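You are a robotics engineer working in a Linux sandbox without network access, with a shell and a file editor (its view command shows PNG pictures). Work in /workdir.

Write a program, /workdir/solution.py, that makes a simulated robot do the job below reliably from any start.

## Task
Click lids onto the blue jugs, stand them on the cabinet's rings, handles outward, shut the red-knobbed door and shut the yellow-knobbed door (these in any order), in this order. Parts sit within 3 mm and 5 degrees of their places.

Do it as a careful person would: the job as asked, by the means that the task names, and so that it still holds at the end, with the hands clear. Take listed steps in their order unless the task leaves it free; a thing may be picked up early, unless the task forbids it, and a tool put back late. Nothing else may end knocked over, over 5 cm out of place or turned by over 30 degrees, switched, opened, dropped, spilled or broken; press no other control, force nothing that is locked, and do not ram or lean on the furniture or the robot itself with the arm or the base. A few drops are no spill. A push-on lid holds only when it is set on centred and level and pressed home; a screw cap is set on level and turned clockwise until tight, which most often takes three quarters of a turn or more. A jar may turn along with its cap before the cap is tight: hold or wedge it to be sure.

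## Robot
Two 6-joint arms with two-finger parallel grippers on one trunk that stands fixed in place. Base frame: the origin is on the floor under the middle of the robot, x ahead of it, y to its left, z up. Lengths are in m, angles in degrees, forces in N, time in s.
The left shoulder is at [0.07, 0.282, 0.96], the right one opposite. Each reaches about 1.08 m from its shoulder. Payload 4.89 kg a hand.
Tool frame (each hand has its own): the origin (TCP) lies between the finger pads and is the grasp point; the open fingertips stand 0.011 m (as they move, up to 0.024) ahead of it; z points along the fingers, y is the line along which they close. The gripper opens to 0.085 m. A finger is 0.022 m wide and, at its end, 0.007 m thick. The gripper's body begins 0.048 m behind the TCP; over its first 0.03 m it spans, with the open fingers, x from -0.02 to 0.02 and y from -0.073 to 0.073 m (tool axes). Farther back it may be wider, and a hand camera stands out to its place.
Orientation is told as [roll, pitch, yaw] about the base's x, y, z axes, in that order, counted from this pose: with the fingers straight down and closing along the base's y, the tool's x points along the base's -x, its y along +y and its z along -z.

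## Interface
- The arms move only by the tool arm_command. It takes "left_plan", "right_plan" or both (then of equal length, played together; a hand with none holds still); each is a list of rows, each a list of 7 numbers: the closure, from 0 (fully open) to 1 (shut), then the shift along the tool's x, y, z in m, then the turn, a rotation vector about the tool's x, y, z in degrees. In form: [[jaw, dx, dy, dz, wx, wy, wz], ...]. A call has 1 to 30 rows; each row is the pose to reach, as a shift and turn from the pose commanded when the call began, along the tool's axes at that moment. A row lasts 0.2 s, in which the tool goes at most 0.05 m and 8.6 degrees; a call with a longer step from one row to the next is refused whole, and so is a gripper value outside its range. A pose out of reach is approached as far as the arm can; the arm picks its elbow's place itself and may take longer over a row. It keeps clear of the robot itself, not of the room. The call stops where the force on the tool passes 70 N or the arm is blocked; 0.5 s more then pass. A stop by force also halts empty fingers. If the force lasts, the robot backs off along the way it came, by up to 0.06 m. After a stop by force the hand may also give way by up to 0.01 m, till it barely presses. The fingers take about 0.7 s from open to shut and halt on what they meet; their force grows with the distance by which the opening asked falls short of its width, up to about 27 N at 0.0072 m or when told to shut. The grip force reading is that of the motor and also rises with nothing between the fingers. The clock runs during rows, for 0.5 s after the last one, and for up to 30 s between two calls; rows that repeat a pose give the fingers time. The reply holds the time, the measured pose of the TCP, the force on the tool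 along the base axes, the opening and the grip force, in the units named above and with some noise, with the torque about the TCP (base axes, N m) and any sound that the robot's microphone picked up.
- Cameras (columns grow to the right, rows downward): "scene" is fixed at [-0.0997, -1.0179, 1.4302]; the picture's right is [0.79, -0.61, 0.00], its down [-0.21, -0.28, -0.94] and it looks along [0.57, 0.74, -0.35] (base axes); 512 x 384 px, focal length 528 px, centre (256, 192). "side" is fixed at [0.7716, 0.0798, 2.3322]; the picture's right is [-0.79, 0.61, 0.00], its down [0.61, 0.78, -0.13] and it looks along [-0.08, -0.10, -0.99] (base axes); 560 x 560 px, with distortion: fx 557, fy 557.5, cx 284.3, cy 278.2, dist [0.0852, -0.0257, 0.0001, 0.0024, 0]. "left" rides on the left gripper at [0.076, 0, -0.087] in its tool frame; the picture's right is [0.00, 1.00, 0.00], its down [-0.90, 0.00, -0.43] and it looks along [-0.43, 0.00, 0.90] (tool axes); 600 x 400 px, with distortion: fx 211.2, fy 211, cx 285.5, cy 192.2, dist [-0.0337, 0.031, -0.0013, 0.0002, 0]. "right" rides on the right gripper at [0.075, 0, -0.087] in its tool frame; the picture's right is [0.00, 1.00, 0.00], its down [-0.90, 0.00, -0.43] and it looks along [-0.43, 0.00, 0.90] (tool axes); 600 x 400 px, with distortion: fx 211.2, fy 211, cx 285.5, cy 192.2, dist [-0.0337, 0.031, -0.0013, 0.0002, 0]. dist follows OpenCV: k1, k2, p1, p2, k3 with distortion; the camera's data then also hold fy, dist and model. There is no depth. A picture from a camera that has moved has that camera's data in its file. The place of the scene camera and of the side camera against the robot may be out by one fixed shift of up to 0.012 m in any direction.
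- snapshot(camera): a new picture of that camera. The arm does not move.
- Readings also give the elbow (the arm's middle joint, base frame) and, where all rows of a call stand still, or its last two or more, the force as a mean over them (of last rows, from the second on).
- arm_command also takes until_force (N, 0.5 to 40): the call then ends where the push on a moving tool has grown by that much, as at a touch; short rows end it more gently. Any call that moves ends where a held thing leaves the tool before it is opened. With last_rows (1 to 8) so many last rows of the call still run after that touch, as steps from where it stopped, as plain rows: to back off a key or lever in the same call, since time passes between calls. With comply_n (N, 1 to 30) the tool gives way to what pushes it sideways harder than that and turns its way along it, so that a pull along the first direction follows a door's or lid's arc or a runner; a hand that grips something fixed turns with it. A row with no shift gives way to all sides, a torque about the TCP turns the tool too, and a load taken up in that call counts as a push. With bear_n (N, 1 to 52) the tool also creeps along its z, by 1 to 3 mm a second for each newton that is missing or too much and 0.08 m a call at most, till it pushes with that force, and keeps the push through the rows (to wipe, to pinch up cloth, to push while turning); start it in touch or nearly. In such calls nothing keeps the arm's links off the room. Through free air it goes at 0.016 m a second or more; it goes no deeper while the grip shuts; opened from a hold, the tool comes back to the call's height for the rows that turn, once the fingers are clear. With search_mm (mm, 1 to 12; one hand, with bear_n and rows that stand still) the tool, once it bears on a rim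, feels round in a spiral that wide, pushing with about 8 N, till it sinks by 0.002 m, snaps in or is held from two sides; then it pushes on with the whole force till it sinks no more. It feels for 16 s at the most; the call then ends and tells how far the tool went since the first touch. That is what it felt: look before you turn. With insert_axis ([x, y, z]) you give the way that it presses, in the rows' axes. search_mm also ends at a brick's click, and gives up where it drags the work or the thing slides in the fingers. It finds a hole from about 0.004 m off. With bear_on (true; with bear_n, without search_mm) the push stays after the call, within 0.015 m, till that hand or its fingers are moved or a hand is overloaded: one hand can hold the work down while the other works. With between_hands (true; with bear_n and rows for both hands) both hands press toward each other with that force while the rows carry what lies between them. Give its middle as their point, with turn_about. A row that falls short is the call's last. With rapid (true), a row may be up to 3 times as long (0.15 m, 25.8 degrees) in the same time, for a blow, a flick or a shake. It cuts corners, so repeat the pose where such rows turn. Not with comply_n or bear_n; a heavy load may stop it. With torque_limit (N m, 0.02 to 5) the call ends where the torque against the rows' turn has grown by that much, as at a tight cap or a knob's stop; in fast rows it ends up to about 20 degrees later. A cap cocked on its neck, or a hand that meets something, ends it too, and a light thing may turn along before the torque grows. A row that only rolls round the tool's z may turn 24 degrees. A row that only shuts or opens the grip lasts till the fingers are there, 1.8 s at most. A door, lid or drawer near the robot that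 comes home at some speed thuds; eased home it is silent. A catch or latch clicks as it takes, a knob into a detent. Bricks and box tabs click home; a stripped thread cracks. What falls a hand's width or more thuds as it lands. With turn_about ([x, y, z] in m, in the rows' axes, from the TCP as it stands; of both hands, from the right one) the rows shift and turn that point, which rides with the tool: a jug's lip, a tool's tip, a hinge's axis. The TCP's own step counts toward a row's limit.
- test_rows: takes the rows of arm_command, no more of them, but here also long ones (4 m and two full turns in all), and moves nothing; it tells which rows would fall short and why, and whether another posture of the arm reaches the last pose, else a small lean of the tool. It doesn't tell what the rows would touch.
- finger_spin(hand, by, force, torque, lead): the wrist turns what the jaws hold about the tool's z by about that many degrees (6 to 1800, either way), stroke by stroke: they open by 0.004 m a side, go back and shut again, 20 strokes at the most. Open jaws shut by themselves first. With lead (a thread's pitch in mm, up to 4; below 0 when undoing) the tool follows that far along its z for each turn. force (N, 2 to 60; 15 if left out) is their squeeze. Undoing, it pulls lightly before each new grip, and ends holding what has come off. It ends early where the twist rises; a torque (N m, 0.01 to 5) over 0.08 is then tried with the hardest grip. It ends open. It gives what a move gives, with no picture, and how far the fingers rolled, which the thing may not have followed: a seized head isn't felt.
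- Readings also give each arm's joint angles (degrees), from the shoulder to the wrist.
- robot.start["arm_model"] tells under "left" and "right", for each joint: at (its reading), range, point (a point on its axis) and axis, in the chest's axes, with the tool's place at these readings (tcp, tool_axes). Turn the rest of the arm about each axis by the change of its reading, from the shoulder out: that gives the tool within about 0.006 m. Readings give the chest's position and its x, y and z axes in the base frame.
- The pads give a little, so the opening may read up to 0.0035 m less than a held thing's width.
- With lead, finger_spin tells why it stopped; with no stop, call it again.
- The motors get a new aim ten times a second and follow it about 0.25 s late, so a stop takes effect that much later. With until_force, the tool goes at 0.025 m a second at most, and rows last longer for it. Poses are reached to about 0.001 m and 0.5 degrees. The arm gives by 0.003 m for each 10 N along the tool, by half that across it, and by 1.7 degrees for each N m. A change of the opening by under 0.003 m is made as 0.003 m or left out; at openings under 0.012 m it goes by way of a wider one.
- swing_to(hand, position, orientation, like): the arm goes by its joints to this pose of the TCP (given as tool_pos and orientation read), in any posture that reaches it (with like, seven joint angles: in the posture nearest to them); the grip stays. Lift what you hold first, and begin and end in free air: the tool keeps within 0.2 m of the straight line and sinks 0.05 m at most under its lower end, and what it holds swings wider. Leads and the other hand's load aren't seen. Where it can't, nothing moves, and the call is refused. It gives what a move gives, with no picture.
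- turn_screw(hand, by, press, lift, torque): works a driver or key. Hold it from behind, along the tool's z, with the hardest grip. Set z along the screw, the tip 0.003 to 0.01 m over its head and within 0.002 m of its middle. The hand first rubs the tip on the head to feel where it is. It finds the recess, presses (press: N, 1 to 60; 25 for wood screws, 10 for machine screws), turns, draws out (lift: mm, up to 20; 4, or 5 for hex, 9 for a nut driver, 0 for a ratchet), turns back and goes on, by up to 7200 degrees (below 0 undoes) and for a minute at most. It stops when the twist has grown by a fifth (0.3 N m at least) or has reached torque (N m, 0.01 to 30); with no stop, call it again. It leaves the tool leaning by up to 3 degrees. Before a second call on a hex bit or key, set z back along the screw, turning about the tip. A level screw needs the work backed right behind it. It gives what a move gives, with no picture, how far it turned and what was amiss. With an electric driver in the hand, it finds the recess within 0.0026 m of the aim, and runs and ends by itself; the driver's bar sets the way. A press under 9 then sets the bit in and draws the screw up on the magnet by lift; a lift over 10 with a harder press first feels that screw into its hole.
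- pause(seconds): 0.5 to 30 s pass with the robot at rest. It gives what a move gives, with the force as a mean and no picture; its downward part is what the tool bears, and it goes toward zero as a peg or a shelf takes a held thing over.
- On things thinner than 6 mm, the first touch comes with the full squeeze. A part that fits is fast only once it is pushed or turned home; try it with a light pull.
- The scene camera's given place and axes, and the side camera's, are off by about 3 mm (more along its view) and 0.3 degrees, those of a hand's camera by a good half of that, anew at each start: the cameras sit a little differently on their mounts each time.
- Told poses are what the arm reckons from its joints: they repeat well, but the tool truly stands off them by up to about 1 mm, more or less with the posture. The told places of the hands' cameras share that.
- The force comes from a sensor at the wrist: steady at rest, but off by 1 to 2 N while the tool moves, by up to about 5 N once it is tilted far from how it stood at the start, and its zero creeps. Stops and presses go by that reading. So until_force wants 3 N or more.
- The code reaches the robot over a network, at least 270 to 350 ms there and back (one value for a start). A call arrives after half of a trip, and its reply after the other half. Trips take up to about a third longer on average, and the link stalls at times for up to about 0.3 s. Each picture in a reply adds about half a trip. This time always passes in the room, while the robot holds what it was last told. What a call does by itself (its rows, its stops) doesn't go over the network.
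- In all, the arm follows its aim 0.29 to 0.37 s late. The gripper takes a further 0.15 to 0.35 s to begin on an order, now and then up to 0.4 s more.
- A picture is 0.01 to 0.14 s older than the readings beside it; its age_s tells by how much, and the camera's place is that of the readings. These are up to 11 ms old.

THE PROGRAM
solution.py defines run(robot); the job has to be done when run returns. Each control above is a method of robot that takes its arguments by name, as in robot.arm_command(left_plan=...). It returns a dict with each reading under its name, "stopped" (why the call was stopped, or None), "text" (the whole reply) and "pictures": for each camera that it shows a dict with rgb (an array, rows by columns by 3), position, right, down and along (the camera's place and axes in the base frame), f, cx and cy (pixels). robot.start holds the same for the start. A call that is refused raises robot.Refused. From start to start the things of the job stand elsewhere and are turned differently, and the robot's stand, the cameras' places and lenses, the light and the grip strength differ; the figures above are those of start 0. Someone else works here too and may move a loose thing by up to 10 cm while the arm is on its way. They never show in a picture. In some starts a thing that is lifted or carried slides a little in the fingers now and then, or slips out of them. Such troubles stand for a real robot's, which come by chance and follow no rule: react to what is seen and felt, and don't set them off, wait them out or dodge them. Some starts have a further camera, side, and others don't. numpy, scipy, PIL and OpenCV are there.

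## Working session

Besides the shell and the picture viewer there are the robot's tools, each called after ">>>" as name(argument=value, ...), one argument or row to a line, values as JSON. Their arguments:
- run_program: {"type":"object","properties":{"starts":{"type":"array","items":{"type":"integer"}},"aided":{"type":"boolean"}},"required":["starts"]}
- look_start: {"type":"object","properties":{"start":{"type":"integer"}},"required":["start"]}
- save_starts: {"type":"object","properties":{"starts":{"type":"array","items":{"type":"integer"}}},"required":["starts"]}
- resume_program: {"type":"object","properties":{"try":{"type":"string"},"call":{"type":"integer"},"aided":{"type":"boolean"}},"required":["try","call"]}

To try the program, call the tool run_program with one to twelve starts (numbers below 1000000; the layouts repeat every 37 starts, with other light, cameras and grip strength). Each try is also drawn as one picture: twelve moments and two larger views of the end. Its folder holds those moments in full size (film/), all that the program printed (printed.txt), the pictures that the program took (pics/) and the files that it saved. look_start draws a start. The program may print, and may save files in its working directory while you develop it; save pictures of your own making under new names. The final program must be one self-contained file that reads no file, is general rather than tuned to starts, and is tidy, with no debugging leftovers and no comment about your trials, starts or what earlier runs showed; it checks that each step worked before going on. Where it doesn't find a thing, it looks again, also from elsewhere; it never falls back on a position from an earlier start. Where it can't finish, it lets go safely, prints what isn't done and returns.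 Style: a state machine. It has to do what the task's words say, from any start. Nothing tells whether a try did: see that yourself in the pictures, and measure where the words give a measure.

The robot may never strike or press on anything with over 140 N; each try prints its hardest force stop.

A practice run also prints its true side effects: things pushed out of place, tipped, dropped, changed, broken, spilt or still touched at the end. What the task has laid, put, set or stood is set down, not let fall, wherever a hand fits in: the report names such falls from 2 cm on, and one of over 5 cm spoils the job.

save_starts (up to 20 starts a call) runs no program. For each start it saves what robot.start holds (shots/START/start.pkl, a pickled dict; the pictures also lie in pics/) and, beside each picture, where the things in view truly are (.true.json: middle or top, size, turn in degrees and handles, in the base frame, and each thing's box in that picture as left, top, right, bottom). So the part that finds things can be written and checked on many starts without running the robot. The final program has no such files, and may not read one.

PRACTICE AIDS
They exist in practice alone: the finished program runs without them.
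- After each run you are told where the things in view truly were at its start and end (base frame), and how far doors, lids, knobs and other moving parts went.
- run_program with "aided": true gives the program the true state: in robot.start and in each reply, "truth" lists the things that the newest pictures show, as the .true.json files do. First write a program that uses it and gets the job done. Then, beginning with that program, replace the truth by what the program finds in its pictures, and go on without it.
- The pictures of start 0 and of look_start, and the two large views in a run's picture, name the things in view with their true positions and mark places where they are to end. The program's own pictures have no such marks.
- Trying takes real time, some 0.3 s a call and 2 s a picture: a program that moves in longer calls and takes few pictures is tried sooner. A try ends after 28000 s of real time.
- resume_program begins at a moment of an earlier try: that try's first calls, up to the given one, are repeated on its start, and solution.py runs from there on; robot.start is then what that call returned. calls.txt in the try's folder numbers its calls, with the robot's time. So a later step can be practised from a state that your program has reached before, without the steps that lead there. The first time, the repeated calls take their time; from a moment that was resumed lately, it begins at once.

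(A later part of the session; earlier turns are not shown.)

```bash
cd /workdir/dev; cat p3_plans.py
```

```text
# ---------------------------------------------------------------------------- grasps and transfers


@dataclass(eq=False)
class Grasp:
    kind: str
    tool: np.ndarray  # the tool's pose in the thing's frame
    opening: float  # of the fingers on their way in and out
    width: float  # of what they close on
    cost: float


def tab_grasps(seat=np.eye(4)):
    grasps = []
    for heading, lean in itertools.product((0, 180), (0, 15, -15, 28, -28, 40)):
        sine, cosine = np.sin(np.radians(lean)), np.cos(np.radians(lean))
        height = 0.030 + 0.011 * abs(sine) + tip_reach(TAB_WIDTH) * cosine
        tool = seat @ turn(Z, heading) @ hand_pose((-0.017 * sine, 0.0, height), 0.0, lean)
        grasps.append(Grasp('tab', tool, 0.04, TAB_WIDTH, (lean / 40) ** 2 + 0.2 * (lean < 0)))
    return grasps


def handle_grasps():
    """Pinches of the handle's two edges at its bend, where the jug can't swing between the pads."""
    return [Grasp('shelve' if lean > 50 else 'handle',
                  hand_pose((0.074, 0.0, 0.133), 180.0, lean, roll) @ shift(z=-0.001 - 0.003 * (lean < 50)),
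                  0.042, HANDLE_WIDTH, abs(lean - 65) / 30 if lean > 50 else 0.4)
            for lean, roll in [(65, 0), (55, 0), (73, 0), (40, 0), (25, 0), (10, 0), (25, 180), (10, 180)]]


def clear_of_jug(grasps):
    """Those of the grasps in which the hand has room beside the jug that it takes."""
    solids, kept = Jug(np.eye(4)).solids(), []
    for grasp in grasps:
        spheres = np.r_[HAND_SPHERES, finger_spheres(FULL_OPENING)] if grasp.kind == 'body' else HAND_SPHERES
        if clearance_of(apply(grasp.tool[None], spheres[:, :3]), spheres[:, 3], solids)[0] > -0.002:
            kept.append(grasp)
    return kept


@functools.cache
def rim_grasps():
    grasps = []
    for azimuth, way, lean in itertools.product((60, 90, 120, 150, 210, 240, 270, 300), (90, -90),
                                                (0, 15, -15, 30, -30, 45, -45)):
        depth = 0.010 / np.cos(np.radians(lean)) + 0.0055 * abs(np.tan(np.radians(lean)))
        tool = (turn(Z, azimuth) @ hand_pose((0.0435, 0.0, JUG_HEIGHT - 0.009), way, lean)
                @ shift(z=depth - tip_reach(0.0)))
        grasps.append(Grasp('rim', tool, 0.03, 0.007, 0.8 + (lean / 45) ** 2 / 2 + 0.4 * (120 < azimuth < 240)))
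    return grasps


@functools.cache
def flat_grasps():
    """Pinches of the handle's inner and outer face, from beside the jug."""
    grasps = []
    for side, roll, lean in itertools.product((1, -1), (0, 180), (148, 135, 120, 105, 90, 75, 60, 45, 35)):
        sine, cosine = np.sin(np.radians(lean)), abs(np.cos(np.radians(lean)))
        tool = hand_pose((0.0815, -side * 0.006, 0.092), side * -90.0, lean, roll)
        tool = tool @ shift(z=-tip_reach(HANDLE_THICKNESS) - 0.0077 * cosine / sine)
        grasps.append(Grasp('flat', tool, 0.032, HANDLE_THICKNESS, 0.9 + abs(lean - 60) / 150))
    return grasps


@functools.cache
def body_grasps():
    """Grips across the body of a lying jug near its foot, where that is narrow enough."""
    ways = ((68, 0.035, 0.007), (90, 0.035, 0.002), (112, 0.03, 0.005), (135, 0.022, 0.002), (158, 0.018, 0.002))
    return clear_of_jug(
        Grasp('body', turn(Z, azimuth) @ hand_pose((0.0, 0.0, height), 180.0, lean, roll) @ shift(z=-short),
              FULL_OPENING, 2 * jug_radius(height), 1.6 + lean / 200)
        for azimuth in np.arange(67.5, 300.0, 22.5) for lean, height, short in ways for roll in (0, 180))


def grasps_of(thing):
    if isinstance(thing, Lid):
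        return tab_grasps()
    grasps = flat_grasps() + (handle_grasps() if thing.upright else body_grasps())
    return grasps + (tab_grasps(thing.seat()) if thing.lidded else rim_grasps())


@dataclass(eq=False)
class Transfer:
    """One pick and place; with onto, that of a lid to that jug."""
    hand: object
    thing: object
    grasp: Grasp
    target: np.ndarray
    cost: float
    onto: Jug = None


class Planner:
    """Chooses the hand, the grasp and the place for each move of a thing."""

    LEAST_ROOM = 0.003
    WAY_IN = 0.06
    LIFT = 0.03
    SEAT_LIFT = 0.045
    SHELF_LIFT = 0.02
    SHELF_WAY = 0.165
    VIEW_RAY = 12.0  # from the fingers' direction to the middle of the camera's free view
    DOOR_PUSH = (0.15, DOOR_THICKNESS + 0.014, CABINET_HEIGHT - 0.018)

    def __init__(self, scene, hands, trunk):
        self.scene, self.hands, self.trunk = scene, hands, trunk

    def space(self, hand, opening, load=None, without=(), parked=True):
        """The free space of a hand; the other one counts as parked or as where it is."""
        other = next(h for h in self.hands if h is not hand)
        solids = self.scene.solids(without) + other.kinematics.solids(other.park if parked else other.pose)
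        return Space(hand.kinematics, solids, self.trunk, opening, load)

    def way_out(self, pose):
        """The poses that a thing passes on its straight ways up from where it rests."""
        if pose[2, 3] > self.scene.cabinet[2, 3] + 0.1:
            return [shift(z=self.SEAT_LIFT) @ pose]
        if not self.scene.inside(pose[:3, 3]):
            return [shift(z=self.LIFT) @ pose]
        raised = shift(z=self.SHELF_LIFT) @ pose
        return [raised, shift(*-self.SHELF_WAY * self.scene.cabinet[:3, 1]) @ raised]

    def prices(self, hand, thing, grasps, poses, without=()):
        """For each pose and grasp, the cost of taking or leaving the thing there; inf if it can't be done."""
        poses = np.reshape(poses, (-1, 4, 4))
        clear = np.reshape([self.way_out(pose)[-1] for pose in poses], (-1, 4, 4))
        tools = np.reshape([grasp.tool for grasp in grasps], (-1, 4, 4))
        held = poses[:, None] @ tools
        room = np.full(held.shape[:2], 0.06)
        for opening in {grasp.opening for grasp in grasps}:
            space = self.space(hand, opening, without=(thing, *without))
            for passed in (held, clear[:, None] @ tools, held @ shift(z=-self.WAY_IN),
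                           held @ shift(z=-self.WAY_IN / 2)):
                left = (room > self.LEAST_ROOM) & [grasp.opening == opening for grasp in grasps]
                room[left] = np.minimum(room[left], space.clearance(passed[left], touching=True))
        angles = hand.kinematics.solve(held.reshape(-1, 4, 4))[0].reshape(*room.shape, 6)
        strain = np.maximum(35.0 - angles[..., 2], 0.0) / 30 + np.maximum(abs(angles[..., 5]) - 150, 0.0) / 20
        own = [grasp.cost / 2 + 0.4 * thing.failures[hand, grasp.kind] for grasp in grasps]
        return np.where(room > self.LEAST_ROOM, own + strain + np.maximum(0.025 - room, 0.0) * 50, np.inf)

    def spots(self, thing, upright=True):
        """Free poses on the board and on the table to leave a thing in, and what each costs."""
        scene = self.scene
        if upright:
            places = ([(x, -0.085, 0.0) for x in RING_SPOTS[:, 0]]
                      + [(s * x, y, 0.3) for s in (1, -1) for x in (0.3, 0.37, 0.49, 0.56)
                         for y in (-0.125, -0.06, 0.01, 0.08)])
            turns = [(heading,) for heading in range(-180, 180, 30)]
            feet = circle(JUG_FOOT_RADIUS + 0.012, 0.0, 8)
        else:
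            places = [(s * x, y, 0.3) for s in (1, -1) for x in (0.32, 0.55, 0.62) for y in (-0.08, 0.0, 0.08)]
            turns = list(itertools.product(range(-180, 180, 30), ('left', 'right')))
            feet = [(r, 0.0, h) for r in (0.0, 0.095) for h in (-0.01, JUG_HEIGHT + 0.01)]
        poses, costs = [], []
        for (x, y, cost), turned in itertools.product(places, turns):
            top = scene.top_under(apply(scene.cabinet, (x, y, 0.0)))
            pose = scene.cabinet @ (standing if upright else lying)(x, y, top - scene.cabinet[2, 3], *turned)
            corners = apply(pose, feet)
            if np.all(scene.top_under(corners) == top) and scene.local(corners)[:, 1].min() > TABLE_EDGE + 0.02:
                poses.append(pose)
                costs.append(cost)
        poses, spheres = np.array(poses), thing.spheres()
        solids = [solid for solid in scene.solids((thing,)) + self.trunk if not solid.support]
        room = clearance_of(apply(poses, spheres[:, :3]), spheres[:, 3], solids)
        costs = np.array(costs) + (0.06 - room) * 10
        good = room > Space.MARGIN
        for pose in [thing.pose, *thing.left]:
            distance, angle = gap(poses, pose)
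            good &= (distance > 0.03) | (angle > 20.0)
        return poses[good], costs[good]

    def transfers(self, thing, poses, rest):
        """The transfers that take a thing to one of the poses, given what each pose costs afterward."""
        poses, rest = poses[np.isfinite(rest)], rest[np.isfinite(rest)]
        distance, angle = gap(poses, thing.pose)
        moves = []
        for hand in self.hands if len(poses) else ():
            grasps = grasps_of(thing)
            taking = self.prices(hand, thing, grasps, thing.pose)[0]
            grasps = [grasp for grasp, price in zip(grasps, taking) if price < np.inf]
            total = self.prices(hand, thing, grasps, poses) + taking[taking < np.inf]
            total += (rest + 1.0 + 2.0 * distance + angle / 600)[:, None]
            moves += [Transfer(hand, thing, grasps[k], poses[i], total[i, k])
                      for i, k in zip(*np.nonzero(total < np.inf))]
        return moves

    def onward_costs(self, jug, poses, goals, rest, grasps):
        """For each pose, what it costs to take the jug from there to the best of the goals."""
        goals, rest = goals[np.isfinite(rest)], rest[np.isfinite(rest)]
        costs = np.full(len(poses), np.inf)
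        ways = 1.0 + 2.0 * gap(poses[:, None], goals[None])[0] + rest
        for hand in self.hands if len(goals) else ():
            taking = self.prices(hand, jug, grasps, poses)
            for k in np.flatnonzero(np.isfinite(taking).any(axis=0)):
                leaving = self.prices(hand, jug, grasps[k:k + 1], goals)[:, 0]
                costs = np.minimum(costs, taking[:, k] + (ways + leaving).min(axis=1))
        return costs

    def routable(self, move):
        """Whether the hand gets from its park to the thing, and with it to the target."""
        hand, thing, grasp = move.hand, move.thing, move.grasp
        loaded = self.space(hand, grasp.width, moved(inverse(grasp.tool), thing.spheres()), (thing,))
        start, end = (self.way_out(pose)[-1] @ grasp.tool for pose in (thing.pose, move.target))
        return loaded.route(start, end) is not None and self.space(hand, grasp.opening).route(
            hand.park, thing.pose @ grasp.tool @ shift(z=-self.WAY_IN)) is not None

    def best(self, moves, sequel=None):
        """The cheapest move that can be routed and, with a sequel, after which that finds a next move."""
        misses = Counter()
        for move in sorted(moves, key=lambda move: move.cost):
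            grasp, target = (move.hand, move.thing, move.grasp), move.target.tobytes()
            if misses[grasp] >= 2 or misses[target] or sum(misses.values()) >= 20:
                continue
            if not self.routable(move):
                misses[grasp] += 1
                continue
            before, move.thing.pose = move.thing.pose, move.target
            leads_on = sequel is None or sequel() is not None
            move.thing.pose = before
            if leads_on:
                return move
            misses[target] += 2
        return None

    def lid_transfers(self, jug, place):
        """The transfers of a loose lid onto a jug whose foot is at that place."""
        seats = np.array([standing(*place + LID_SEAT * Z, heading) for heading in range(-180, 180, 20)])
        moves, grasps = [], tab_grasps()
        for hand in self.hands:
            seating = self.prices(hand, Lid(np.eye(4)), grasps, seats, (jug,))
            for lid in self.scene.lids if np.isfinite(seating).any() else ():
                distance, angle = gap(seats, lid.pose)
                total = (seating + self.prices(hand, lid, grasps, lid.pose)[0]
                         + (2.0 * distance + angle / 600 + jug.failures[hand, 'seat'])[:, None])
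                moves += [Transfer(hand, lid, grasps[k], seats[i], total[i, k], jug)
                          for i, k in zip(*np.nonzero(total < np.inf))]
        return moves

    def lid_move(self, jugs):
        """A lid's transfer onto one of the jugs, chosen so that the other lids suit the other jugs."""
        lids, worst = self.scene.lids, 5.0
        moves = [move for jug in jugs if self.scene.steady(jug) for move in self.lid_transfers(jug, jug.pose[:3, 3])]
        pairs = {(jug, lid): min([m.cost for m in moves if m.onto is jug and m.thing is lid] + [worst])
                 for jug in jugs for lid in lids}
        for move in moves:
            others = [jug for jug in jugs if jug is not move.onto]
            move.cost = 1.1 * move.cost + min(
                sum(pairs[pair] for pair in zip(others, order))
                for order in itertools.permutations(lid for lid in lids if lid is not move.thing))
        return self.best(moves)

    def standing_move(self, jug):
        """The first transfer toward standing a jug where one of the lids can go on it."""
        poses, costs = self.spots(jug)
        places, place_of = np.unique(poses[:, :3, 3].round(4), axis=0, return_inverse=True)
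        seating = [min([move.cost for move in self.lid_transfers(jug, place)] + [np.inf]) for place in places]
        rest = costs + np.array(seating)[place_of.ravel()] / 2
        move = self.best(self.transfers(jug, poses, rest),
                         lambda: self.best(self.lid_transfers(jug, jug.pose[:3, 3])))
        if move is None:
            onward = self.onward_costs(jug, poses, poses, rest, handle_grasps() + rim_grasps()[::5])
            move = self.best(self.transfers(jug, poses, costs + onward))
        return move or self.turning_move(jug, poses, costs)

    def turning_move(self, jug, goals, rest):
        """A transfer that lays a lying jug down so that it can be stood up at one of the goals."""
        if jug.upright:
            return None
        poses, costs = self.spots(jug, upright=False)
        onward = self.onward_costs(jug, poses, goals, rest, [g for g in grasps_of(jug) if g.tool[2, 2] < 0.1])
        return self.best(self.transfers(jug, poses, costs + onward))

    def shelving_move(self, jug):
        """The first transfer toward standing a jug on one of the free rings."""
        rings = self.scene.free_rings(jug)
        goals = np.reshape([self.scene.ring(index) for index in rings], (-1, 4, 4))
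        goal_costs = np.array([0.5 * (index == 1) for index in rings])

        def direct():
            return self.best([move for move in self.transfers(jug, goals, goal_costs) if move.grasp.kind == 'shelve'])

        move = direct()
        if move is None:
            poses, costs = self.spots(jug)
            shelving = [grasp for grasp in handle_grasps() if grasp.kind == 'shelve']
            rest = costs + self.onward_costs(jug, poses, goals, goal_costs, shelving)
            move = self.best(self.transfers(jug, poses, rest), direct)
        if move is None:
            onward = self.onward_costs(jug, poses, poses, rest, handle_grasps() + tab_grasps(jug.seat()))
            move = self.best(self.transfers(jug, poses, costs + onward)) or self.turning_move(jug, poses, costs)
        return move

    def clearing_move(self):
        """A transfer that takes a loose thing to a roomier place, out of the others' way."""
        things = self.scene.lids + [jug for jug in self.scene.jugs if not jug.placed]
        return self.best([move for thing in things for move in self.transfers(thing, *self.spots(thing))])

    def next_move(self):
        """The next transfer of the job, lids first; None if there is none that can be done."""
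        scene = self.scene
        loose = sorted((jug for jug in scene.jugs if not jug.placed),
                       key=lambda jug: (not jug.upright, not scene.inside(jug.middle), abs(scene.local(jug.middle)[0])))
        bare = [jug for jug in loose if not jug.lidded]
        if bare and scene.lids:
            moves = itertools.chain([self.lid_move(bare)], map(self.standing_move, bare))
        else:
            moves = (self.shelving_move(jug) for jug in loose if jug.clicked)
        return next(filter(None, moves), None)

    def refuge(self, hand, grasp):
        """A transfer that leaves the load of a hand at the nearest free place; None if there is none."""
        thing = hand.load
        choices = [(thing.left[-1][None], [0.0]), self.spots(thing)]
        if isinstance(thing, Jug):
            poses, costs = self.spots(thing, upright=False)
            choices.append((poses, costs + 3.0))
        poses, costs = (np.concatenate(column) for column in zip(*choices))
        distance, angle = gap(poses, thing.pose)
        costs = costs + self.prices(hand, thing, [grasp], poses)[:, 0] + 4.0 * distance + angle / 200
        for index in np.argsort(costs)[:8]:
            if costs[index] < np.inf and self.route(hand, hand.holding(self.way_out(poses[index])[-1])):
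                return Transfer(hand, thing, grasp, poses[index], costs[index])
        return None

    def present_space(self, hand):
        """The free space of a hand as it is now, with its load."""
        if hand.load is None:
            return self.space(hand, hand.width, parked=False)
        return self.space(hand, hand.width, moved(hand.held, hand.load.spheres()), (hand.load,), parked=False)

    def route(self, hand, goal):
        """Way points from where a hand is to the goal; None if there are none."""
        space = self.present_space(hand)
        way = space.route(hand.aim, goal)
        if way is None and hand.load is None:
            legs = space.route(hand.park, goal), space.route(hand.aim, hand.park)
            way = legs[1] + legs[0] if all(legs) else None
        return way

    def way_back(self, hand):
        """The end of the short straight move that best frees a hand; None where it is free."""
        space, pose = self.present_space(hand), hand.aim
        if space.clearance(pose[None])[0] > 0.015:
            return None
        ways = [-pose[:3, 2], Z, unit(Z - pose[:3, 2]), -self.scene.cabinet[:3, 1],
                unit(hand.kinematics.base - pose[:3, 3])]
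        ends = [shift(*0.05 * way) @ pose for way in ways]
        rooms = [space.line_room(pose, end)[1] for end in ends]
        return ends[np.argmax([3.0 * room.min() + room.mean() for room in rooms])]

    def viewpoints(self, hand, points, distance, tilt, heading=None, near=None, without=()):
        """Tool poses from which the camera sees the points from about that distance, tilt (from
        straight down) and heading, the best first."""
        ray = turn(Y, -self.VIEW_RAY)[:3, 2]
        choices = np.array(list(itertools.product(range(-180, 180, 15), range(0, 71, 14), (1.0, 1.3))))
        poses = np.array([hand_pose(points.mean(axis=0), way, slant - self.VIEW_RAY)
                          @ shift(*-hand.eye - farther * distance * ray) for way, slant, farther in choices])
        ways, slants, farther = choices.T
        away, angle = gap(poses, hand.park if near is None else near)
        costs = abs(slants - tilt) / 50 + 2.0 * farther + 0.5 * away
        costs += angle / 400 if heading is None else abs(wrap(ways - heading)) / 80
        free = np.flatnonzero(self.space(hand, hand.opening).clearance(poses) > Space.MARGIN)
        screens = self.scene.screens(without)
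        costs[free] += [5.0 * hidden(apply(pose, hand.eye), points, screens).mean() for pose in poses[free]]
        return poses[free[np.argsort(costs[free])]]

    def past_load(self, view, points):
        """Tool poses near the present one from which the camera sees the points past its load, the best first."""
        hand = view.hand
        steps = np.concatenate([circle(radius, height, 12) for radius, height in ((0.06, 0.02), (0.085, 0.03))])
        poses = np.array([shift(*step) @ hand.aim for step in steps])
        poses = poses[self.present_space(hand).clearance(poses) > 0.015]
        merits = []
        for pose in poses:
            seen = apply(view.tool @ inverse(pose), points)
            ray = unit(seen.mean(axis=0) - view.camera[:3, 3])
            merits.append(view.sees(seen, hand.load.solids()).mean() - ray[2])
        return poses[np.argsort(np.negative(merits))]

    def door_sweeps(self, colour):
        """Hands with the poses in which their shut fingers push a door round to its frame, the best first."""
        scene = self.scene
        angles = np.linspace(scene.doors[colour] + 12.0, 0.0, 25)
        spots = [apply(scene.door_frame(colour, angle), self.DOOR_PUSH) for angle in angles]
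        body = np.r_[HAND_SPHERES, finger_spheres(0.0)[7:15]]
        sweeps = []
        for hand in self.hands:
            space = self.space(hand, 0.0, without=(colour,))
            for heading, lean in itertools.product(range(-180, 180, 15), (0, 15, 30)):
                poses = np.array([hand_pose(spot, heading, lean) @ shift(z=-0.017) for spot in spots])
                joints = hand.kinematics.solve(poses)[0]
                room = space.clearance(poses).min()
                if room > 0.005 and abs(np.diff(joints, axis=0)).max() < 15.0:
                    room = min(room, *(clearance_of(apply(pose[None], body[:, :3]), body[:, 3],
                                                    scene.door_solids(colour, angle))[0]
                                       for pose, angle in zip(poses[::4], angles[::4])))
                    sweeps.append((lean / 30 + max(0.02 - room, 0.0) * 100 + max(35.0 - joints[:, 2].min(), 0.0) / 20
                                   + abs(joints[:, 5]).max() / 300, hand, poses))
        return [sweep[1:] for sweep in sorted(sweeps, key=lambda sweep: sweep[0])]
```

```bash
cd /workdir/dev; cat p1_geometry.py p2_world.py p4_hands.py
```

```text
"""Clicks lids onto the blue jugs, stands them on the cabinet's rings with the handles outward
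and shuts both doors.

A state machine (Job) drives the work. Things are found by fitting their known shapes to the
pictures of the hand cameras; every move is planned against a model of the scene.
Poses are 4 x 4 matrices in the base frame; lengths are in m, angles in degrees.
"""
import functools
import itertools
from collections import Counter
from dataclasses import dataclass, field, replace

import cv2
import numpy as np
from scipy import ndimage, special
from scipy.spatial.transform import Rotation

# ---------------------------------------------------------------------------- shapes of the things

# Jug frame: origin in the middle of the foot, z up the axis, x toward the handle.
JUG_HEIGHT = 0.147
JUG_FOOT_RADIUS = 0.0355
JUG_RIM_RADIUS = 0.0454
# The ways it lies: its middle's height, its axis' rise and its handle's turn from straight down.
LYING_WAYS = {'left': (0.0405, 3.8, 66.0), 'right': (0.0405, 3.8, -66.0), 'on handle': (0.083, 10.0, 0.0)}
HANDLE_WIDTH = 0.023
HANDLE_THICKNESS = 0.009
# Along the handle: the distance from the axis, the height, the thickness and the width.
HANDLE = np.array([[0.0460, 0.1386, 0.0092, 0.0239], [0.0720, 0.1353, 0.0100, 0.0226],
                   [0.0788, 0.1280, 0.0094, 0.0224], [0.0810, 0.1200, 0.0090, 0.0222],
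                   [0.0815, 0.1000, 0.0086, 0.0205], [0.0813, 0.0818, 0.0082, 0.0189],
                   [0.0784, 0.0603, 0.0068, 0.0162], [0.0764, 0.0463, 0.0061, 0.0134]])

# Lid frame: origin in the middle of the plug's end, z up, x along the tab.
LID_RADIUS = 0.0446
LID_PLUG_RADIUS = 0.0425
LID_FLANGE = 0.025
LID_HEIGHT = 0.046
LID_SEAT = 0.128
TAB_LENGTH = 0.032
TAB_WIDTH = 0.012

# Cabinet frame: origin on the board midway between the hinges, x to the right, y into the cabinet.
CABINET_HALF_WIDTH = 0.1835
CABINET_DEPTH = 0.157
CABINET_HEIGHT = 0.255
CABINET_WALL = 0.0115
CABINET_FLOOR = 0.0095
RING_RADIUS = 0.041
RING_LINE = 0.004
RING_SPOTS = np.array([[-0.1125, 0.095], [0.0, 0.095], [0.1125, 0.095]])
JUG_COUNT = len(RING_SPOTS)
DOOR_WIDTH = 0.183
DOOR_THICKNESS = 0.013
DOOR_STOP = 120.0
DOOR_SIDE = {'red': -1, 'yellow': 1}
KNOB = (0.1676, 0.0276, 0.150)
KNOB_RADIUS = 0.012
BOARD_X, BOARD_Y, BOARD_THICKNESS = 0.43, (-0.186, 0.174), 0.012
TABLE_EDGE = -0.21

X, Y, Z = np.eye(3)

# ---------------------------------------------------------------------------------------- poses


def shift(x=0.0, y=0.0, z=0.0):
    pose = np.eye(4)
    pose[:3, 3] = x, y, z
    return pose


def turn(axis, degrees):
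    pose = np.eye(4)
    pose[:3, :3] = Rotation.from_rotvec(np.multiply(axis, degrees), degrees=True).as_matrix()
    return pose


def nudge(values):
    """The pose given by a shift (m) and a rotation vector (rad)."""
    pose = shift(*values[:3])
    pose[:3, :3] = Rotation.from_rotvec(values[3:]).as_matrix()
    return pose


inverse = np.linalg.inv
FINGERS_DOWN = np.diag([-1.0, 1.0, -1.0, 1.0])


def hand_pose(point, heading=0.0, lean=0.0, roll=0.0):
    """The tool at a point, its fingers leaning from straight down toward a heading."""
    return shift(*point) @ turn(Z, heading) @ turn(Y, -lean) @ FINGERS_DOWN @ turn(Z, roll)


def apply(pose, points):
    return np.asarray(points, float) @ np.swapaxes(pose[..., :3, :3], -1, -2) + (
        pose[..., None, :3, 3] if pose.ndim > 2 else pose[:3, 3])


def unit(vectors):
    return vectors / np.maximum(np.linalg.norm(vectors, axis=-1, keepdims=True), 1e-12)


def wrap(degrees):
    return (degrees + 180.0) % 360.0 - 180.0


def heading_of(vector):
    return np.degrees(np.arctan2(vector[1], vector[0]))


def tilt_of(pose):
    return np.degrees(np.arccos(np.clip(pose[2, 2], -1.0, 1.0)))


def gap(a, b):
    """The distance and the angle between two poses."""
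    cosine = (np.sum(a[..., :3, :3] * b[..., :3, :3], axis=(-1, -2)) - 1.0) / 2.0
    return (np.linalg.norm(a[..., :3, 3] - b[..., :3, 3], axis=-1),
            np.degrees(np.arccos(np.clip(cosine, -1.0, 1.0))))


def along(a, b, parts):
    """The poses at these parts of the straight way from a to b."""
    parts = np.asarray(parts)[:, None]
    swing = Rotation.from_matrix(a[:3, :3].T @ b[:3, :3]).as_rotvec()
    poses = np.tile(np.eye(4), (len(parts), 1, 1))
    poses[:, :3, :3] = a[:3, :3] @ Rotation.from_rotvec(parts * swing).as_matrix()
    poses[:, :3, 3] = a[:3, 3] + parts * (b[:3, 3] - a[:3, 3])
    return poses


def between(a, b, step, step_angle):
    """Evenly spaced poses on the straight way from a to b, without a and with b."""
    distance, angle = gap(a, b)
    count = int(max(1, np.ceil(distance / step), np.ceil(angle / step_angle)))
    return along(a, b, np.arange(1, count + 1) / count)


def circle(radius, height, count=48):
    angle = np.arange(count) * 2.0 * np.pi / count
    return np.stack([radius * np.cos(angle), radius * np.sin(angle), np.full(count, height)], 1)


def beads(a, b, radius, count):
    """A row of spheres (x, y, z, radius) from a to b."""
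    return np.c_[np.linspace(a, b, count), np.full(count, radius)]


def moved(pose, spheres):
    return np.c_[apply(pose, spheres[:, :3]), spheres[:, 3]]


def jug_radius(height):
    return np.interp(height, [0.0, 0.12, JUG_HEIGHT], [JUG_FOOT_RADIUS, 0.043, JUG_RIM_RADIUS])


def standing(x, y, z, heading):
    return shift(x, y, z) @ turn(Z, heading)


def lying(x, y, z, heading, way):
    """A jug on its side on a top at height z, its middle over x, y and its mouth toward the heading."""
    height, rise, roll = LYING_WAYS[way]
    return standing(x, y, z + height, heading) @ turn(Y, 90.0 - rise) @ standing(0.0, 0.0, -JUG_HEIGHT / 2, roll)
# ------------------------------------------------------------------------------ the scene's model


@dataclass(eq=False)
class Solid:
    """A box with half sizes, grown by a radius in its own x and y."""
    pose: np.ndarray
    half: tuple
    radius: float = 0.0
    support: bool = False

    def distance(self, points):
        pose = self.pose.astype(np.float32)
        out = np.abs((points - pose[:3, 3]) @ pose[:3, :3]) - np.float32(self.half)
        x, y, z = out[..., 0], out[..., 1], out[..., 2]
        flat = (np.hypot(np.maximum(x, 0), np.maximum(y, 0))
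                + np.minimum(np.maximum(x, y), 0) - np.float32(self.radius))
        return np.hypot(np.maximum(flat, 0), np.maximum(z, 0)) + np.minimum(np.maximum(flat, z), 0)


def box(frame, x, y, z, support=False):
    low, high = np.sort(np.array([x, y, z], float), axis=1).T
    return Solid(frame @ shift(*(low + high) / 2), tuple((high - low) / 2), 0.0, support)


def drum(frame, radius, low, high):
    return Solid(frame @ shift(z=(low + high) / 2), (0.0, 0.0, (high - low) / 2), radius)


def rod(a, b, radius):
    frame = shift(*a)
    frame[:3, :3] = Rotation.align_vectors([b - a], [Z])[0].as_matrix()
    return drum(frame, radius, -radius, np.linalg.norm(b - a) + radius)


@dataclass(eq=False)
class Lid:
    pose: np.ndarray
    failures: Counter = field(default_factory=Counter)  # by hand and kind of grasp
    left: list = field(default_factory=list)  # the poses that it was taken from
    missed: bool = False  # it may well not be at its pose any more
    name = 'lid'

    @property
    def middle(self):
        return apply(self.pose, [0.0, 0.0, LID_FLANGE])

    def turn_tab(self, degrees):
        self.pose = self.pose @ turn(Z, degrees)

    def solids(self):
        return [drum(self.pose, LID_RADIUS, 0.0, 0.029),
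                box(self.pose, (-TAB_LENGTH / 2, TAB_LENGTH / 2), (-TAB_WIDTH / 2, TAB_WIDTH / 2),
                    (0.029, LID_HEIGHT))]

    def spheres(self):
        return np.c_[np.r_[circle(0.032, 0.012, 12), [[0.0, 0.0, 0.012]]], np.full(13, 0.0125)]


@dataclass(eq=False)
class Jug:
    pose: np.ndarray
    tab: float = None  # the turn of its lid's tab from the handle; None without a lid
    clicked: bool = False
    placed: bool = False
    failures: Counter = field(default_factory=Counter)
    left: list = field(default_factory=list)
    missed: bool = False
    name = 'jug'

    @property
    def upright(self):
        return tilt_of(self.pose) < 30.0

    @property
    def lidded(self):
        return self.tab is not None

    @property
    def middle(self):
        return apply(self.pose, [0.0, 0.0, JUG_HEIGHT / 2])

    def turn_tab(self, degrees):
        self.tab = (self.tab or 0.0) + degrees

    def seat(self):
        """The pose of its lid in its own frame."""
        return standing(0.0, 0.0, LID_SEAT, self.tab or 0.0)

    def solids(self):
        half = HANDLE_WIDTH / 2
        parts = [drum(self.pose, jug_radius(0.07), 0.0, 0.07),
                 drum(self.pose, JUG_RIM_RADIUS + 0.001, 0.07, JUG_HEIGHT),
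                 box(self.pose, (0.04, 0.084), (-half, half), (0.13, 0.145)),
                 box(self.pose, (0.072, 0.087), (-half, half), (0.045, 0.13))]
        return parts + (Lid(self.pose @ self.seat()).solids() if self.lidded else [])

    def spheres(self):
        parts = [[[0.0, 0.0, h, jug_radius(h)] for h in (0.037, 0.06, 0.083, 0.104)],
                 np.c_[circle(0.024, 0.012, 8), np.full(8, 0.012)],
                 np.c_[circle(0.032, 0.136, 10), np.full(10, 0.015)],
                 [[r, 0.0, h, 0.011] for r, h in HANDLE[1:, :2]]]
        if self.lidded:
            parts.append([[0.0, 0.0, LID_SEAT + 0.03, 0.02]])
        return np.concatenate(parts)


@dataclass
class Scene:
    cabinet: np.ndarray = None
    doors: dict = field(default_factory=lambda: dict.fromkeys(DOOR_SIDE, DOOR_STOP))
    jugs: list = field(default_factory=list)
    lids: list = field(default_factory=list)
    surveyed: bool = True

    def local(self, points):
        return apply(inverse(self.cabinet), points)

    def door_frame(self, colour, angle=None):
        """Origin at the hinge's foot, x along the door, y out of its outer face (mirrored for one door)."""
        side = DOOR_SIDE[colour]
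        angle = self.doors[colour] if angle is None else angle
        return (self.cabinet @ shift(side * CABINET_HALF_WIDTH) @ turn(Z, side * angle)
                @ np.diag([-side, -1.0, 1.0, 1.0]))

    def door_solids(self, colour, angle=None):
        frame = self.door_frame(colour, angle)
        along, out, up = KNOB
        return [box(frame, (0.0, DOOR_WIDTH), (0.0, DOOR_THICKNESS), (0.0, CABINET_HEIGHT)),
                box(frame, (along - 0.013, along + 0.013), (0.0, out + 0.008), (up - 0.013, up + 0.013))]

    def ring(self, index):
        """The pose of a jug that stands on a ring with its handle outward."""
        return self.cabinet @ standing(*RING_SPOTS[index], CABINET_FLOOR, -90.0)

    def nearest_ring(self, jug):
        return min(map(self.ring, range(JUG_COUNT)), key=lambda ring: gap(ring, jug.pose)[0])

    def free_rings(self, jug):
        """The numbers of the rings that no other jug stands on."""
        return [index for index in range(JUG_COUNT)
                if all(gap(self.ring(index), other.pose)[0] > 0.05 for other in self.jugs if other is not jug)]

    def inside(self, points):
        x, y, _ = np.moveaxis(self.local(points), -1, 0)
        return (abs(x) < CABINET_HALF_WIDTH) & (0.0 < y) & (y < CABINET_DEPTH)

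    def top_under(self, points, radius=0.0):
        """The height of what a thing with a foot of that radius stands on at each point."""
        x, y, _ = np.moveaxis(self.local(points), -1, 0)
        on_board = (abs(x) < BOARD_X + radius) & (BOARD_Y[0] - radius < y) & (y < BOARD_Y[1] + radius)
        return self.cabinet[2, 3] + self.inside(points) * CABINET_FLOOR - ~on_board * BOARD_THICKNESS

    def rests(self, thing):
        """Whether a thing's pose has it down on a top."""
        spheres = moved(thing.pose, thing.spheres())
        return (spheres[:, 2] - spheres[:, 3] - self.top_under(spheres[:, :3])).min() < 0.008

    def steady(self, jug):
        """Whether a jug stands well away from the board's edge, so that it can be pressed on."""
        tops = self.top_under(apply(jug.pose, circle(0.02, 0.0, 8)))
        return jug.upright and tilt_of(jug.pose) < 3.0 and np.ptp(tops) == 0.0

    def walls(self):
        frame, wide, inner = self.cabinet, CABINET_HALF_WIDTH, CABINET_HALF_WIDTH - CABINET_WALL
        depth, height = (0.0, CABINET_DEPTH), (0.0, CABINET_HEIGHT)
        return [box(frame, (-wide, -inner), depth, height), box(frame, (inner, wide), depth, height),
                box(frame, (-wide, wide), (CABINET_DEPTH - 0.008, CABINET_DEPTH), height)]

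    def has_room_for(self, thing):
        """Whether a supposed thing stays out of the furniture and the doors, or nearly."""
        spheres = moved(thing.pose, thing.spheres())
        solids = self.walls() + [self.door_solids(colour)[0] for colour in DOOR_SIDE]
        solids += [solid for solid in self.furniture() if solid.support]
        return clearance_of(spheres[None, :, :3], spheres[:, 3], solids)[0] > -0.013

    def screens(self, without=()):
        """What may hide a thing from a camera."""
        rail = box(self.cabinet, (-CABINET_HALF_WIDTH, CABINET_HALF_WIDTH), (0.0, CABINET_WALL),
                   (CABINET_HEIGHT - 0.013, CABINET_HEIGHT))
        doors = [self.door_solids(colour)[0] for colour in DOOR_SIDE if colour not in without]
        things = [solid for thing in self.jugs + self.lids if thing not in without for solid in thing.solids()[:2]]
        return self.walls() + [rail] + doors + things

    def furniture(self):
        """The cabinet, what it stands on, and the parts of the room that the arms keep out of."""
        frame, wide, table = self.cabinet, CABINET_HALF_WIDTH, -BOARD_THICKNESS
        return self.walls() + [
            box(frame, (-wide, wide), (0.0, CABINET_DEPTH), (CABINET_HEIGHT - 0.013, CABINET_HEIGHT)),
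            box(frame, (-wide, wide), (0.0, CABINET_DEPTH), (-0.1, CABINET_FLOOR), support=True),
            box(frame, (-BOARD_X, BOARD_X), BOARD_Y, (-0.1, 0.0), support=True),
            box(frame, (-BOARD_X, BOARD_X), (BOARD_Y[1] - 0.01, BOARD_Y[1]), (0.0, 0.012), support=True),
            box(frame, (-1.5, 1.5), (TABLE_EDGE, 1.0), (-0.7, table), support=True),
            box(frame, (-0.45, 1.5), (0.27, 1.0), (table, 0.22)),
            box(frame, (-1.5, -0.45), (0.29, 1.0), (table, 0.03)),
            box(frame, (0.60, 1.5), (-1.5, TABLE_EDGE), (-0.7, 1.5))]

    def solids(self, without=()):
        if self.cabinet is None:
            return [box(np.eye(4), (0.3, 2.0), (-2.0, 2.0), (0.0, 1.02))]
        solids = self.furniture()
        if not self.surveyed:
            solids.append(box(self.cabinet, (-1.0, 1.0), (TABLE_EDGE, 0.3), (0.0, LID_SEAT + LID_HEIGHT)))
        for colour in DOOR_SIDE:
            if colour not in without:
                solids += self.door_solids(colour)
        for thing in self.jugs + self.lids:
            if thing not in without:
                solids += thing.solids()
        return solids


def clearance_of(points, radii, solids):
    """For each set of spheres, the least distance to the solids (cut off at 0.06 m)."""
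< truncated lines 380-395 >
...085


def tip_reach(opening):
    """How far the fingertips stand ahead of the TCP."""
    return np.sqrt(0.0571 ** 2 - (opening / 2 - 0.005) ** 2) - 0.0325


def finger_spheres(opening):
    half, tip = opening / 2, tip_reach(opening)
    elbow = np.interp(opening, [0.0, 0.045, FULL_OPENING], [0.056, 0.061, 0.063]), tip - 0.096
    knuckle = half + 0.024, tip - 0.052
    one = np.concatenate([
        [[x, half + 0.0055, tip - back, 0.0058] for x in (-0.0055, 0.0055) for back in (0.005, 0.017, 0.03)],
        [[0.0, half + 0.012, tip - 0.042, 0.012]],
        *[beads((x, *knuckle), (x, *elbow), 0.009, 4) for x in (-0.009, 0.009)]])
    return np.r_[one, one * [1, -1, 1, 1]]


HAND_SPHERES = np.concatenate([
    beads((0, -0.02, -0.07), (0, 0.02, -0.07), 0.024, 3),
    beads((0, 0, -0.105), (0, 0, -0.205), 0.042, 5),
    beads((0.083, 0, -0.101), (0.05, 0, -0.118), 0.02, 2),
    [[-0.043, y, z, 0.017] for y in (-0.01, 0.01) for z in (-0.096, -0.112)]])


class Kinematics:
    """Closed-form inverse kinematics of one arm, with the elbow up and the wrist not flipped."""

    def __init__(self, model, chest):
        points = apply(chest, model['point'])
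        across = unit(chest[:3, :3] @ model['axis'][1])
        self.sign = np.sign(model['axis'][0][2])
        self.base = points[0]

        def flat(vector):
            return np.linalg.norm(vector - (vector @ across) * across)

        tcp, fingers = apply(chest, model['tcp']), chest[:3, :3] @ model['tool_axes'][2]
        link = unit(chest[:3, :3] @ model['axis'][5])
        self.upper, self.fore = flat(points[3] - points[1]), flat(points[4] - points[3])
        self.link = abs((tcp - points[4]) @ link)
        self.tool = (tcp - points[5]) @ fingers
        self.offset = (points[5] - self.base) @ across
        self.limits = np.delete(np.array(model['range']), 2, axis=0) + [6.0, -6.0]
        self.limits[2, 0] = 14.0
        self.limits[4] = 20.0, 143.0

    def solve(self, poses):
        """Joint angles, whether they are allowed, and the arm's corner points for each pose."""
        fingers = poses[:, :3, 2]
        wrist = poses[:, :3, 3] - self.tool * fingers - self.base
        out = np.hypot(wrist[:, 0], wrist[:, 1])
        swing = np.arctan2(wrist[:, 1], wrist[:, 0]) - np.arcsin(np.clip(self.offset / out, -1, 1))
        ahead = np.stack([np.cos(swing), np.sin(swing), 0 * swing], 1)
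        across = np.cross(Z, ahead)
        link = unit(np.cross(fingers, across))
        joint = wrist - self.link * link
        reach, height = np.sum(joint * ahead, 1), joint[:, 2]
        cosine = (reach ** 2 + height ** 2 - self.upper ** 2 - self.fore ** 2) / (2 * self.upper * self.fore)
        elbow = np.arccos(np.clip(cosine, -1, 1))
        shoulder = np.arctan2(reach, height) - np.arctan2(self.fore * np.sin(elbow),
                                                          self.upper + self.fore * np.cos(elbow))

        def about(axis, a, b):
            return np.arctan2(np.sum(np.cross(a, b) * axis, 1), np.sum(a * b, 1))

        angles = np.degrees(np.stack([
            self.sign * swing, shoulder, elbow,
            shoulder + elbow - np.arctan2(np.sum(link * ahead, 1), link[:, 2]) + np.pi / 2,
            np.pi / 2 - self.sign * about(link, np.cross(across, link), fingers),
            self.sign * about(fingers, -link, poses[:, :3, 0])], 1))
        angles[:, 3] = wrap(angles[:, 3] - 100.0) + 100.0
        allowed = np.all((angles > self.limits[:, 0]) & (angles < self.limits[:, 1]), 1) & (out > 0.19)
        bend = self.upper * (np.sin(shoulder)[:, None] * ahead + np.cos(shoulder)[:, None] * Z)
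        inward = self.offset * across
        corners = self.base + np.stack([inward, bend + inward, bend, joint - 1.1 * inward,
                                        joint - 0.02 * link, wrist + 0.02 * link], 1)
        return angles, allowed, corners

    @staticmethod
    def spheres(corners):
        """The middles and radii of spheres round the upper arm, the forearm and the wrist."""
        rows = [(0, 1, 0.062, 6), (2, 3, 0.052, 8), (3, 4, 0.048, 4), (4, 5, 0.048, 4)]
        points = [np.linspace(corners[:, a], corners[:, b], count, axis=1) for a, b, _, count in rows]
        return np.concatenate(points, 1), np.concatenate([np.full(n, r) for _, _, r, n in rows])

    def solids(self, pose):
        corners = self.solve(pose[None])[2][0]
        return [rod(corners[a], corners[a + 1], 0.065) for a in range(5)] + [
            drum(pose, 0.1, -self.tool - 0.06, 0.03)]


def trunk_solids(chest, arms):
    return [box(chest, (-0.1, 0.155), (-0.55, 0.55), (-0.22, -0.155)), drum(chest, 0.07, -1.0, 1.0)] + [
        drum(shift(*arm.base), 0.075, -0.17, 0.08) for arm in arms]


class Space:
    """Where one arm, with its fingers' opening and its load, can go among solids."""

    MARGIN = 0.022

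    def __init__(self, kinematics, solids, trunk, opening, load=None):
        self.kinematics, self.solids, self.trunk = kinematics, solids, trunk
        self.fingers = finger_spheres(opening)
        self.load = np.zeros((0, 4)) if load is None else load

    def clearance(self, poses, touching=False):
        """The room left at each pose, -1 where it is out of reach. With touching, the load and
        the fingers may come down to what supports things."""
        _, allowed, corners = self.kinematics.solve(poses)
        room = np.full(len(poses), -1.0)
        poses, corners = poses[allowed], corners[allowed]
        arm, arm_radii = self.kinematics.spheres(corners)
        solids = self.solids + self.trunk
        upright = [solid for solid in solids if not solid.support]
        hand = apply(poses, HAND_SPHERES[:, :3])
        load = apply(poses, self.load[:, :3])
        parts = [clearance_of(arm[:, 1:6], arm_radii[1:6], self.solids),
                 clearance_of(arm[:, 6:], arm_radii[6:], solids),
                 clearance_of(hand, HAND_SPHERES[:, 3], solids),
                 clearance_of(apply(poses, self.fingers[:, :3]), self.fingers[:, 3],
                              upright if touching else solids),
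                 clearance_of(load, self.load[:, 3], upright if touching else solids)]
        ends = np.concatenate([hand, load[:, :4]], 1)
        radii = np.r_[HAND_SPHERES[:, 3], self.load[:4, 3]]
        own = np.linalg.norm(ends[:, :, None] - arm[:, None, :13], axis=3) - radii[:, None] - arm_radii[:13]
        room[allowed] = np.min(parts + [own.min(axis=(1, 2), initial=1.0)], axis=0)
        return room

    def line_room(self, a, b, touching=False):
        """The poses on the straight way from a to b and the room at each; -1 where a joint would jump."""
        poses = np.concatenate([a[None], between(a, b, 0.012, 3.0)])
        angles, allowed, _ = self.kinematics.solve(poses)
        if not allowed[1:].all() or np.abs(np.diff(angles, axis=0)).max() > 15.0:
            return poses, np.full(len(poses), -1.0)
        return poses, self.clearance(poses, touching)

    def route(self, start, goal, turn_weight=0.002):
        """Way points to the goal, with two corners at most and room to spare; None if there are none."""
        ends = np.array([start, goal])
        end_room = self.clearance(ends)
        if end_room[1] < 0.0:
            return None

        def free(a, b):
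            poses, room = self.line_room(a, b)
            distance, angle = gap(poses[:, None], ends[None])
            needed = (end_room - 0.002 + 0.1 * (distance + 0.001 * angle)).min(axis=1)
            return bool(np.all(room[1:] >= np.clip(needed[1:], -0.01, self.MARGIN)))

        def length(a, b):
            distance, angle = gap(a, b)
            return np.hypot(distance, turn_weight * angle)

        if free(start, goal):
            return [goal]
        nodes = self.corners(start, goal)
        first, last = length(nodes, start), length(nodes, goal)
        cost = first[:, None] + length(nodes[:, None], nodes[None]) + last[None] + 0.05
        cost[np.diag_indices(len(nodes))] -= 0.05
        cost[gap(nodes[:, None], nodes[None])[1] > 170.0] = np.inf
        leaves, arrives = {}, {}
        for _ in range(1500):
            i, j = np.unravel_index(np.argmin(cost), cost.shape) if cost.size else (None, None)
            if i is None or not np.isfinite(cost[i, j]):
                break
            if i not in leaves:
                leaves[i] = free(start, nodes[i])
            if leaves[i] and j not in arrives:
                arrives[j] = free(nodes[j], goal)
            if not leaves[i]:
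                cost[i] = np.inf
            elif not arrives[j]:
                cost[:, j] = np.inf
            elif i == j or free(nodes[i], nodes[j]):
                return [nodes[i], goal] if i == j else [nodes[i], nodes[j], goal]
            else:
                cost[i, j] = np.inf
        return None

    def corners(self, start, goal, count=260):
        """Free poses to route through; they keep the load as level as it is at one of the ends."""
        rng = np.random.default_rng(0)
        nodes = []
        for end in (start, goal):
            inward = unit((self.kinematics.base - end[:3, 3]) * [1, 1, 0])
            for up, back in itertools.product((0.0, 0.05, 0.1, 0.16, 0.23, 0.3), (0.0, 0.08, 0.16)):
                nodes += [shift(*(up * Z + back * inward)) @ end, shift(z=up) @ end @ shift(z=-back - 0.05)]
        low = np.minimum(start[:3, 3], goal[:3, 3]) - [0.25, 0.25, 0.0]
        high = np.maximum(start[:3, 3], goal[:3, 3]) + [0.12, 0.2, 0.3]
        for _ in range(4 * count):
            end = (start, goal)[rng.integers(2)]
            if not len(self.load) and rng.random() < 0.3:
                end = FINGERS_DOWN
            node = turn(Z, rng.choice([0.0, rng.normal(0.0, 40.0), rng.uniform(-180.0, 180.0)])) @ end
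            node[:3, 3] = rng.uniform(low, high)
            nodes.append(node)
        nodes = np.array(nodes)
        return nodes[self.clearance(nodes) > self.MARGIN][:count]




# -------------------------------------------------------------------------------- driving the arms


class Trouble(Exception):
    """A step did not work out."""


class Hand:
    """One arm with its gripper and camera: sends poses as rows and keeps the newest readings."""

    ROWS = 30

    def __init__(self, robot, side, readings, chest):
        self.robot, self.side, self.readings = robot, side, readings
        self.kinematics = Kinematics(robot.start['arm_model'][side], chest)
        self.outward = np.sign(self.kinematics.base[1])
        self.park = hand_pose(self.kinematics.base + [0.36, 0.14 * self.outward, 0.24], 15.0 * self.outward)
        self.eye = apply(inverse(self.pose), robot.start['pictures'][side]['position'])
        self.mount = np.eye(4)  # how the camera stands off its told pose
        self.aim = self.pose
        self.opening = FULL_OPENING
        self.heard = ''
        self.load = None
        self.held = None  # the load's pose in the tool's frame

    @property
    def pose(self):
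        pose = shift(*self.readings[self.side + '_tool_pos'])
        angles = self.readings[self.side + '_orientation']
        pose[:3, :3] = Rotation.from_euler('xyz', angles, degrees=True).as_matrix()
        return pose @ FINGERS_DOWN

    @property
    def width(self):
        return self.readings[self.side + '_gripper_width']

    @property
    def force(self):
        return np.array(self.readings[self.side + '_ft_force'])

    def holding(self, pose):
        """The tool's pose that brings the load to a pose."""
        return pose @ inverse(self.held)

    def look(self):
        return View(self.robot.snapshot(camera=self.side)['pictures'][self.side], self)

    def send(self, poses, **options):
        """Plays the poses as the rows of one call; returns why it stopped early, if it did."""
        steps = inverse(self.aim) @ np.array(poses)
        turns = Rotation.from_matrix(steps[:, :3, :3]).as_rotvec(degrees=True)
        closure = np.full(len(steps), np.clip(1.0 - self.opening / FULL_OPENING, 0.0, 1.0))
        plan = {self.side + '_plan': np.c_[closure, steps[:, :3, 3], turns].tolist()}
        try:
            reply = self.robot.arm_command(**plan, **options)
        except self.robot.Refused as refusal:
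            raise Trouble(f'the {self.side} arm refused a move: {refusal}') from refusal
        self.readings.update(reply)
        self.heard = ' '.join(line for line in reply['text'].splitlines() if line.startswith('heard'))
        self.aim = self.pose if reply['stopped'] else poses[-1]
        if self.load is not None:
            self.load.pose = self.pose @ self.held
        return reply['stopped']

    def go(self, goal, speed=0.2, tolerance=0.002):
        """Moves straight through free air, easing in and out."""
        for _ in range(3):
            distance, angle = gap(self.aim, goal)
            rows = max(7.5 * distance / speed, angle / 5.3 * max(1.0, 0.12 / speed), 2.0)
            calls = int(np.ceil(rows / (self.ROWS - 1)))
            parts = np.linspace(0.0, 1.0, int(np.ceil(rows / calls)) + 1)[1:]
            for end in along(self.aim, goal, np.arange(1, calls + 1) / calls):
                stopped = self.send([*along(self.aim, end, parts ** 2 * (3.0 - 2.0 * parts)), end])
                if stopped:
                    raise Trouble(f'the {self.side} arm was stopped: {stopped}')
            distance, angle = gap(self.pose, goal)
            if distance < tolerance and angle < 1.0:
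                return
            self.aim = self.pose
        if distance > 0.005 or angle > 3.0:
            raise Trouble(f'the {self.side} arm fell short of a pose')

    def follow(self, way):
        """Goes through the way points; False if there are none."""
        for pose in way or ():
            self.go(pose, 0.22 if self.load is None else 0.15)
        return bool(way)

    def feel(self, goal, force, step=0.005):
        """Moves straight and slowly until it meets that much force; returns the way that is left."""
        line = between(self.aim, goal, step, 1.0)
        for first in range(0, len(line), self.ROWS):
            if self.send(line[first:first + self.ROWS], until_force=force):
                break
        return gap(self.pose, goal)[0]

    def grip(self, opening):
        if opening != self.opening:
            self.opening = opening
            self.send([self.aim])

    def press_down(self, sound, limit):
        """Pushes down in small steps up to a force; True if the sound was heard."""
        start = self.aim
        self.send([start] * 2)
        slack = self.force[2]
        for depth in np.arange(0.003, 0.03, 0.003):
            stopped = self.send([shift(z=-depth) @ start] * 3)
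            if stopped or sound in self.heard or self.force[2] - slack > limit:
                break
        heard = sound in self.heard
        self.go(shift(z=min(self.pose[2, 3] - start[2, 3], 0.0)) @ start, 0.06)
        return heard
```

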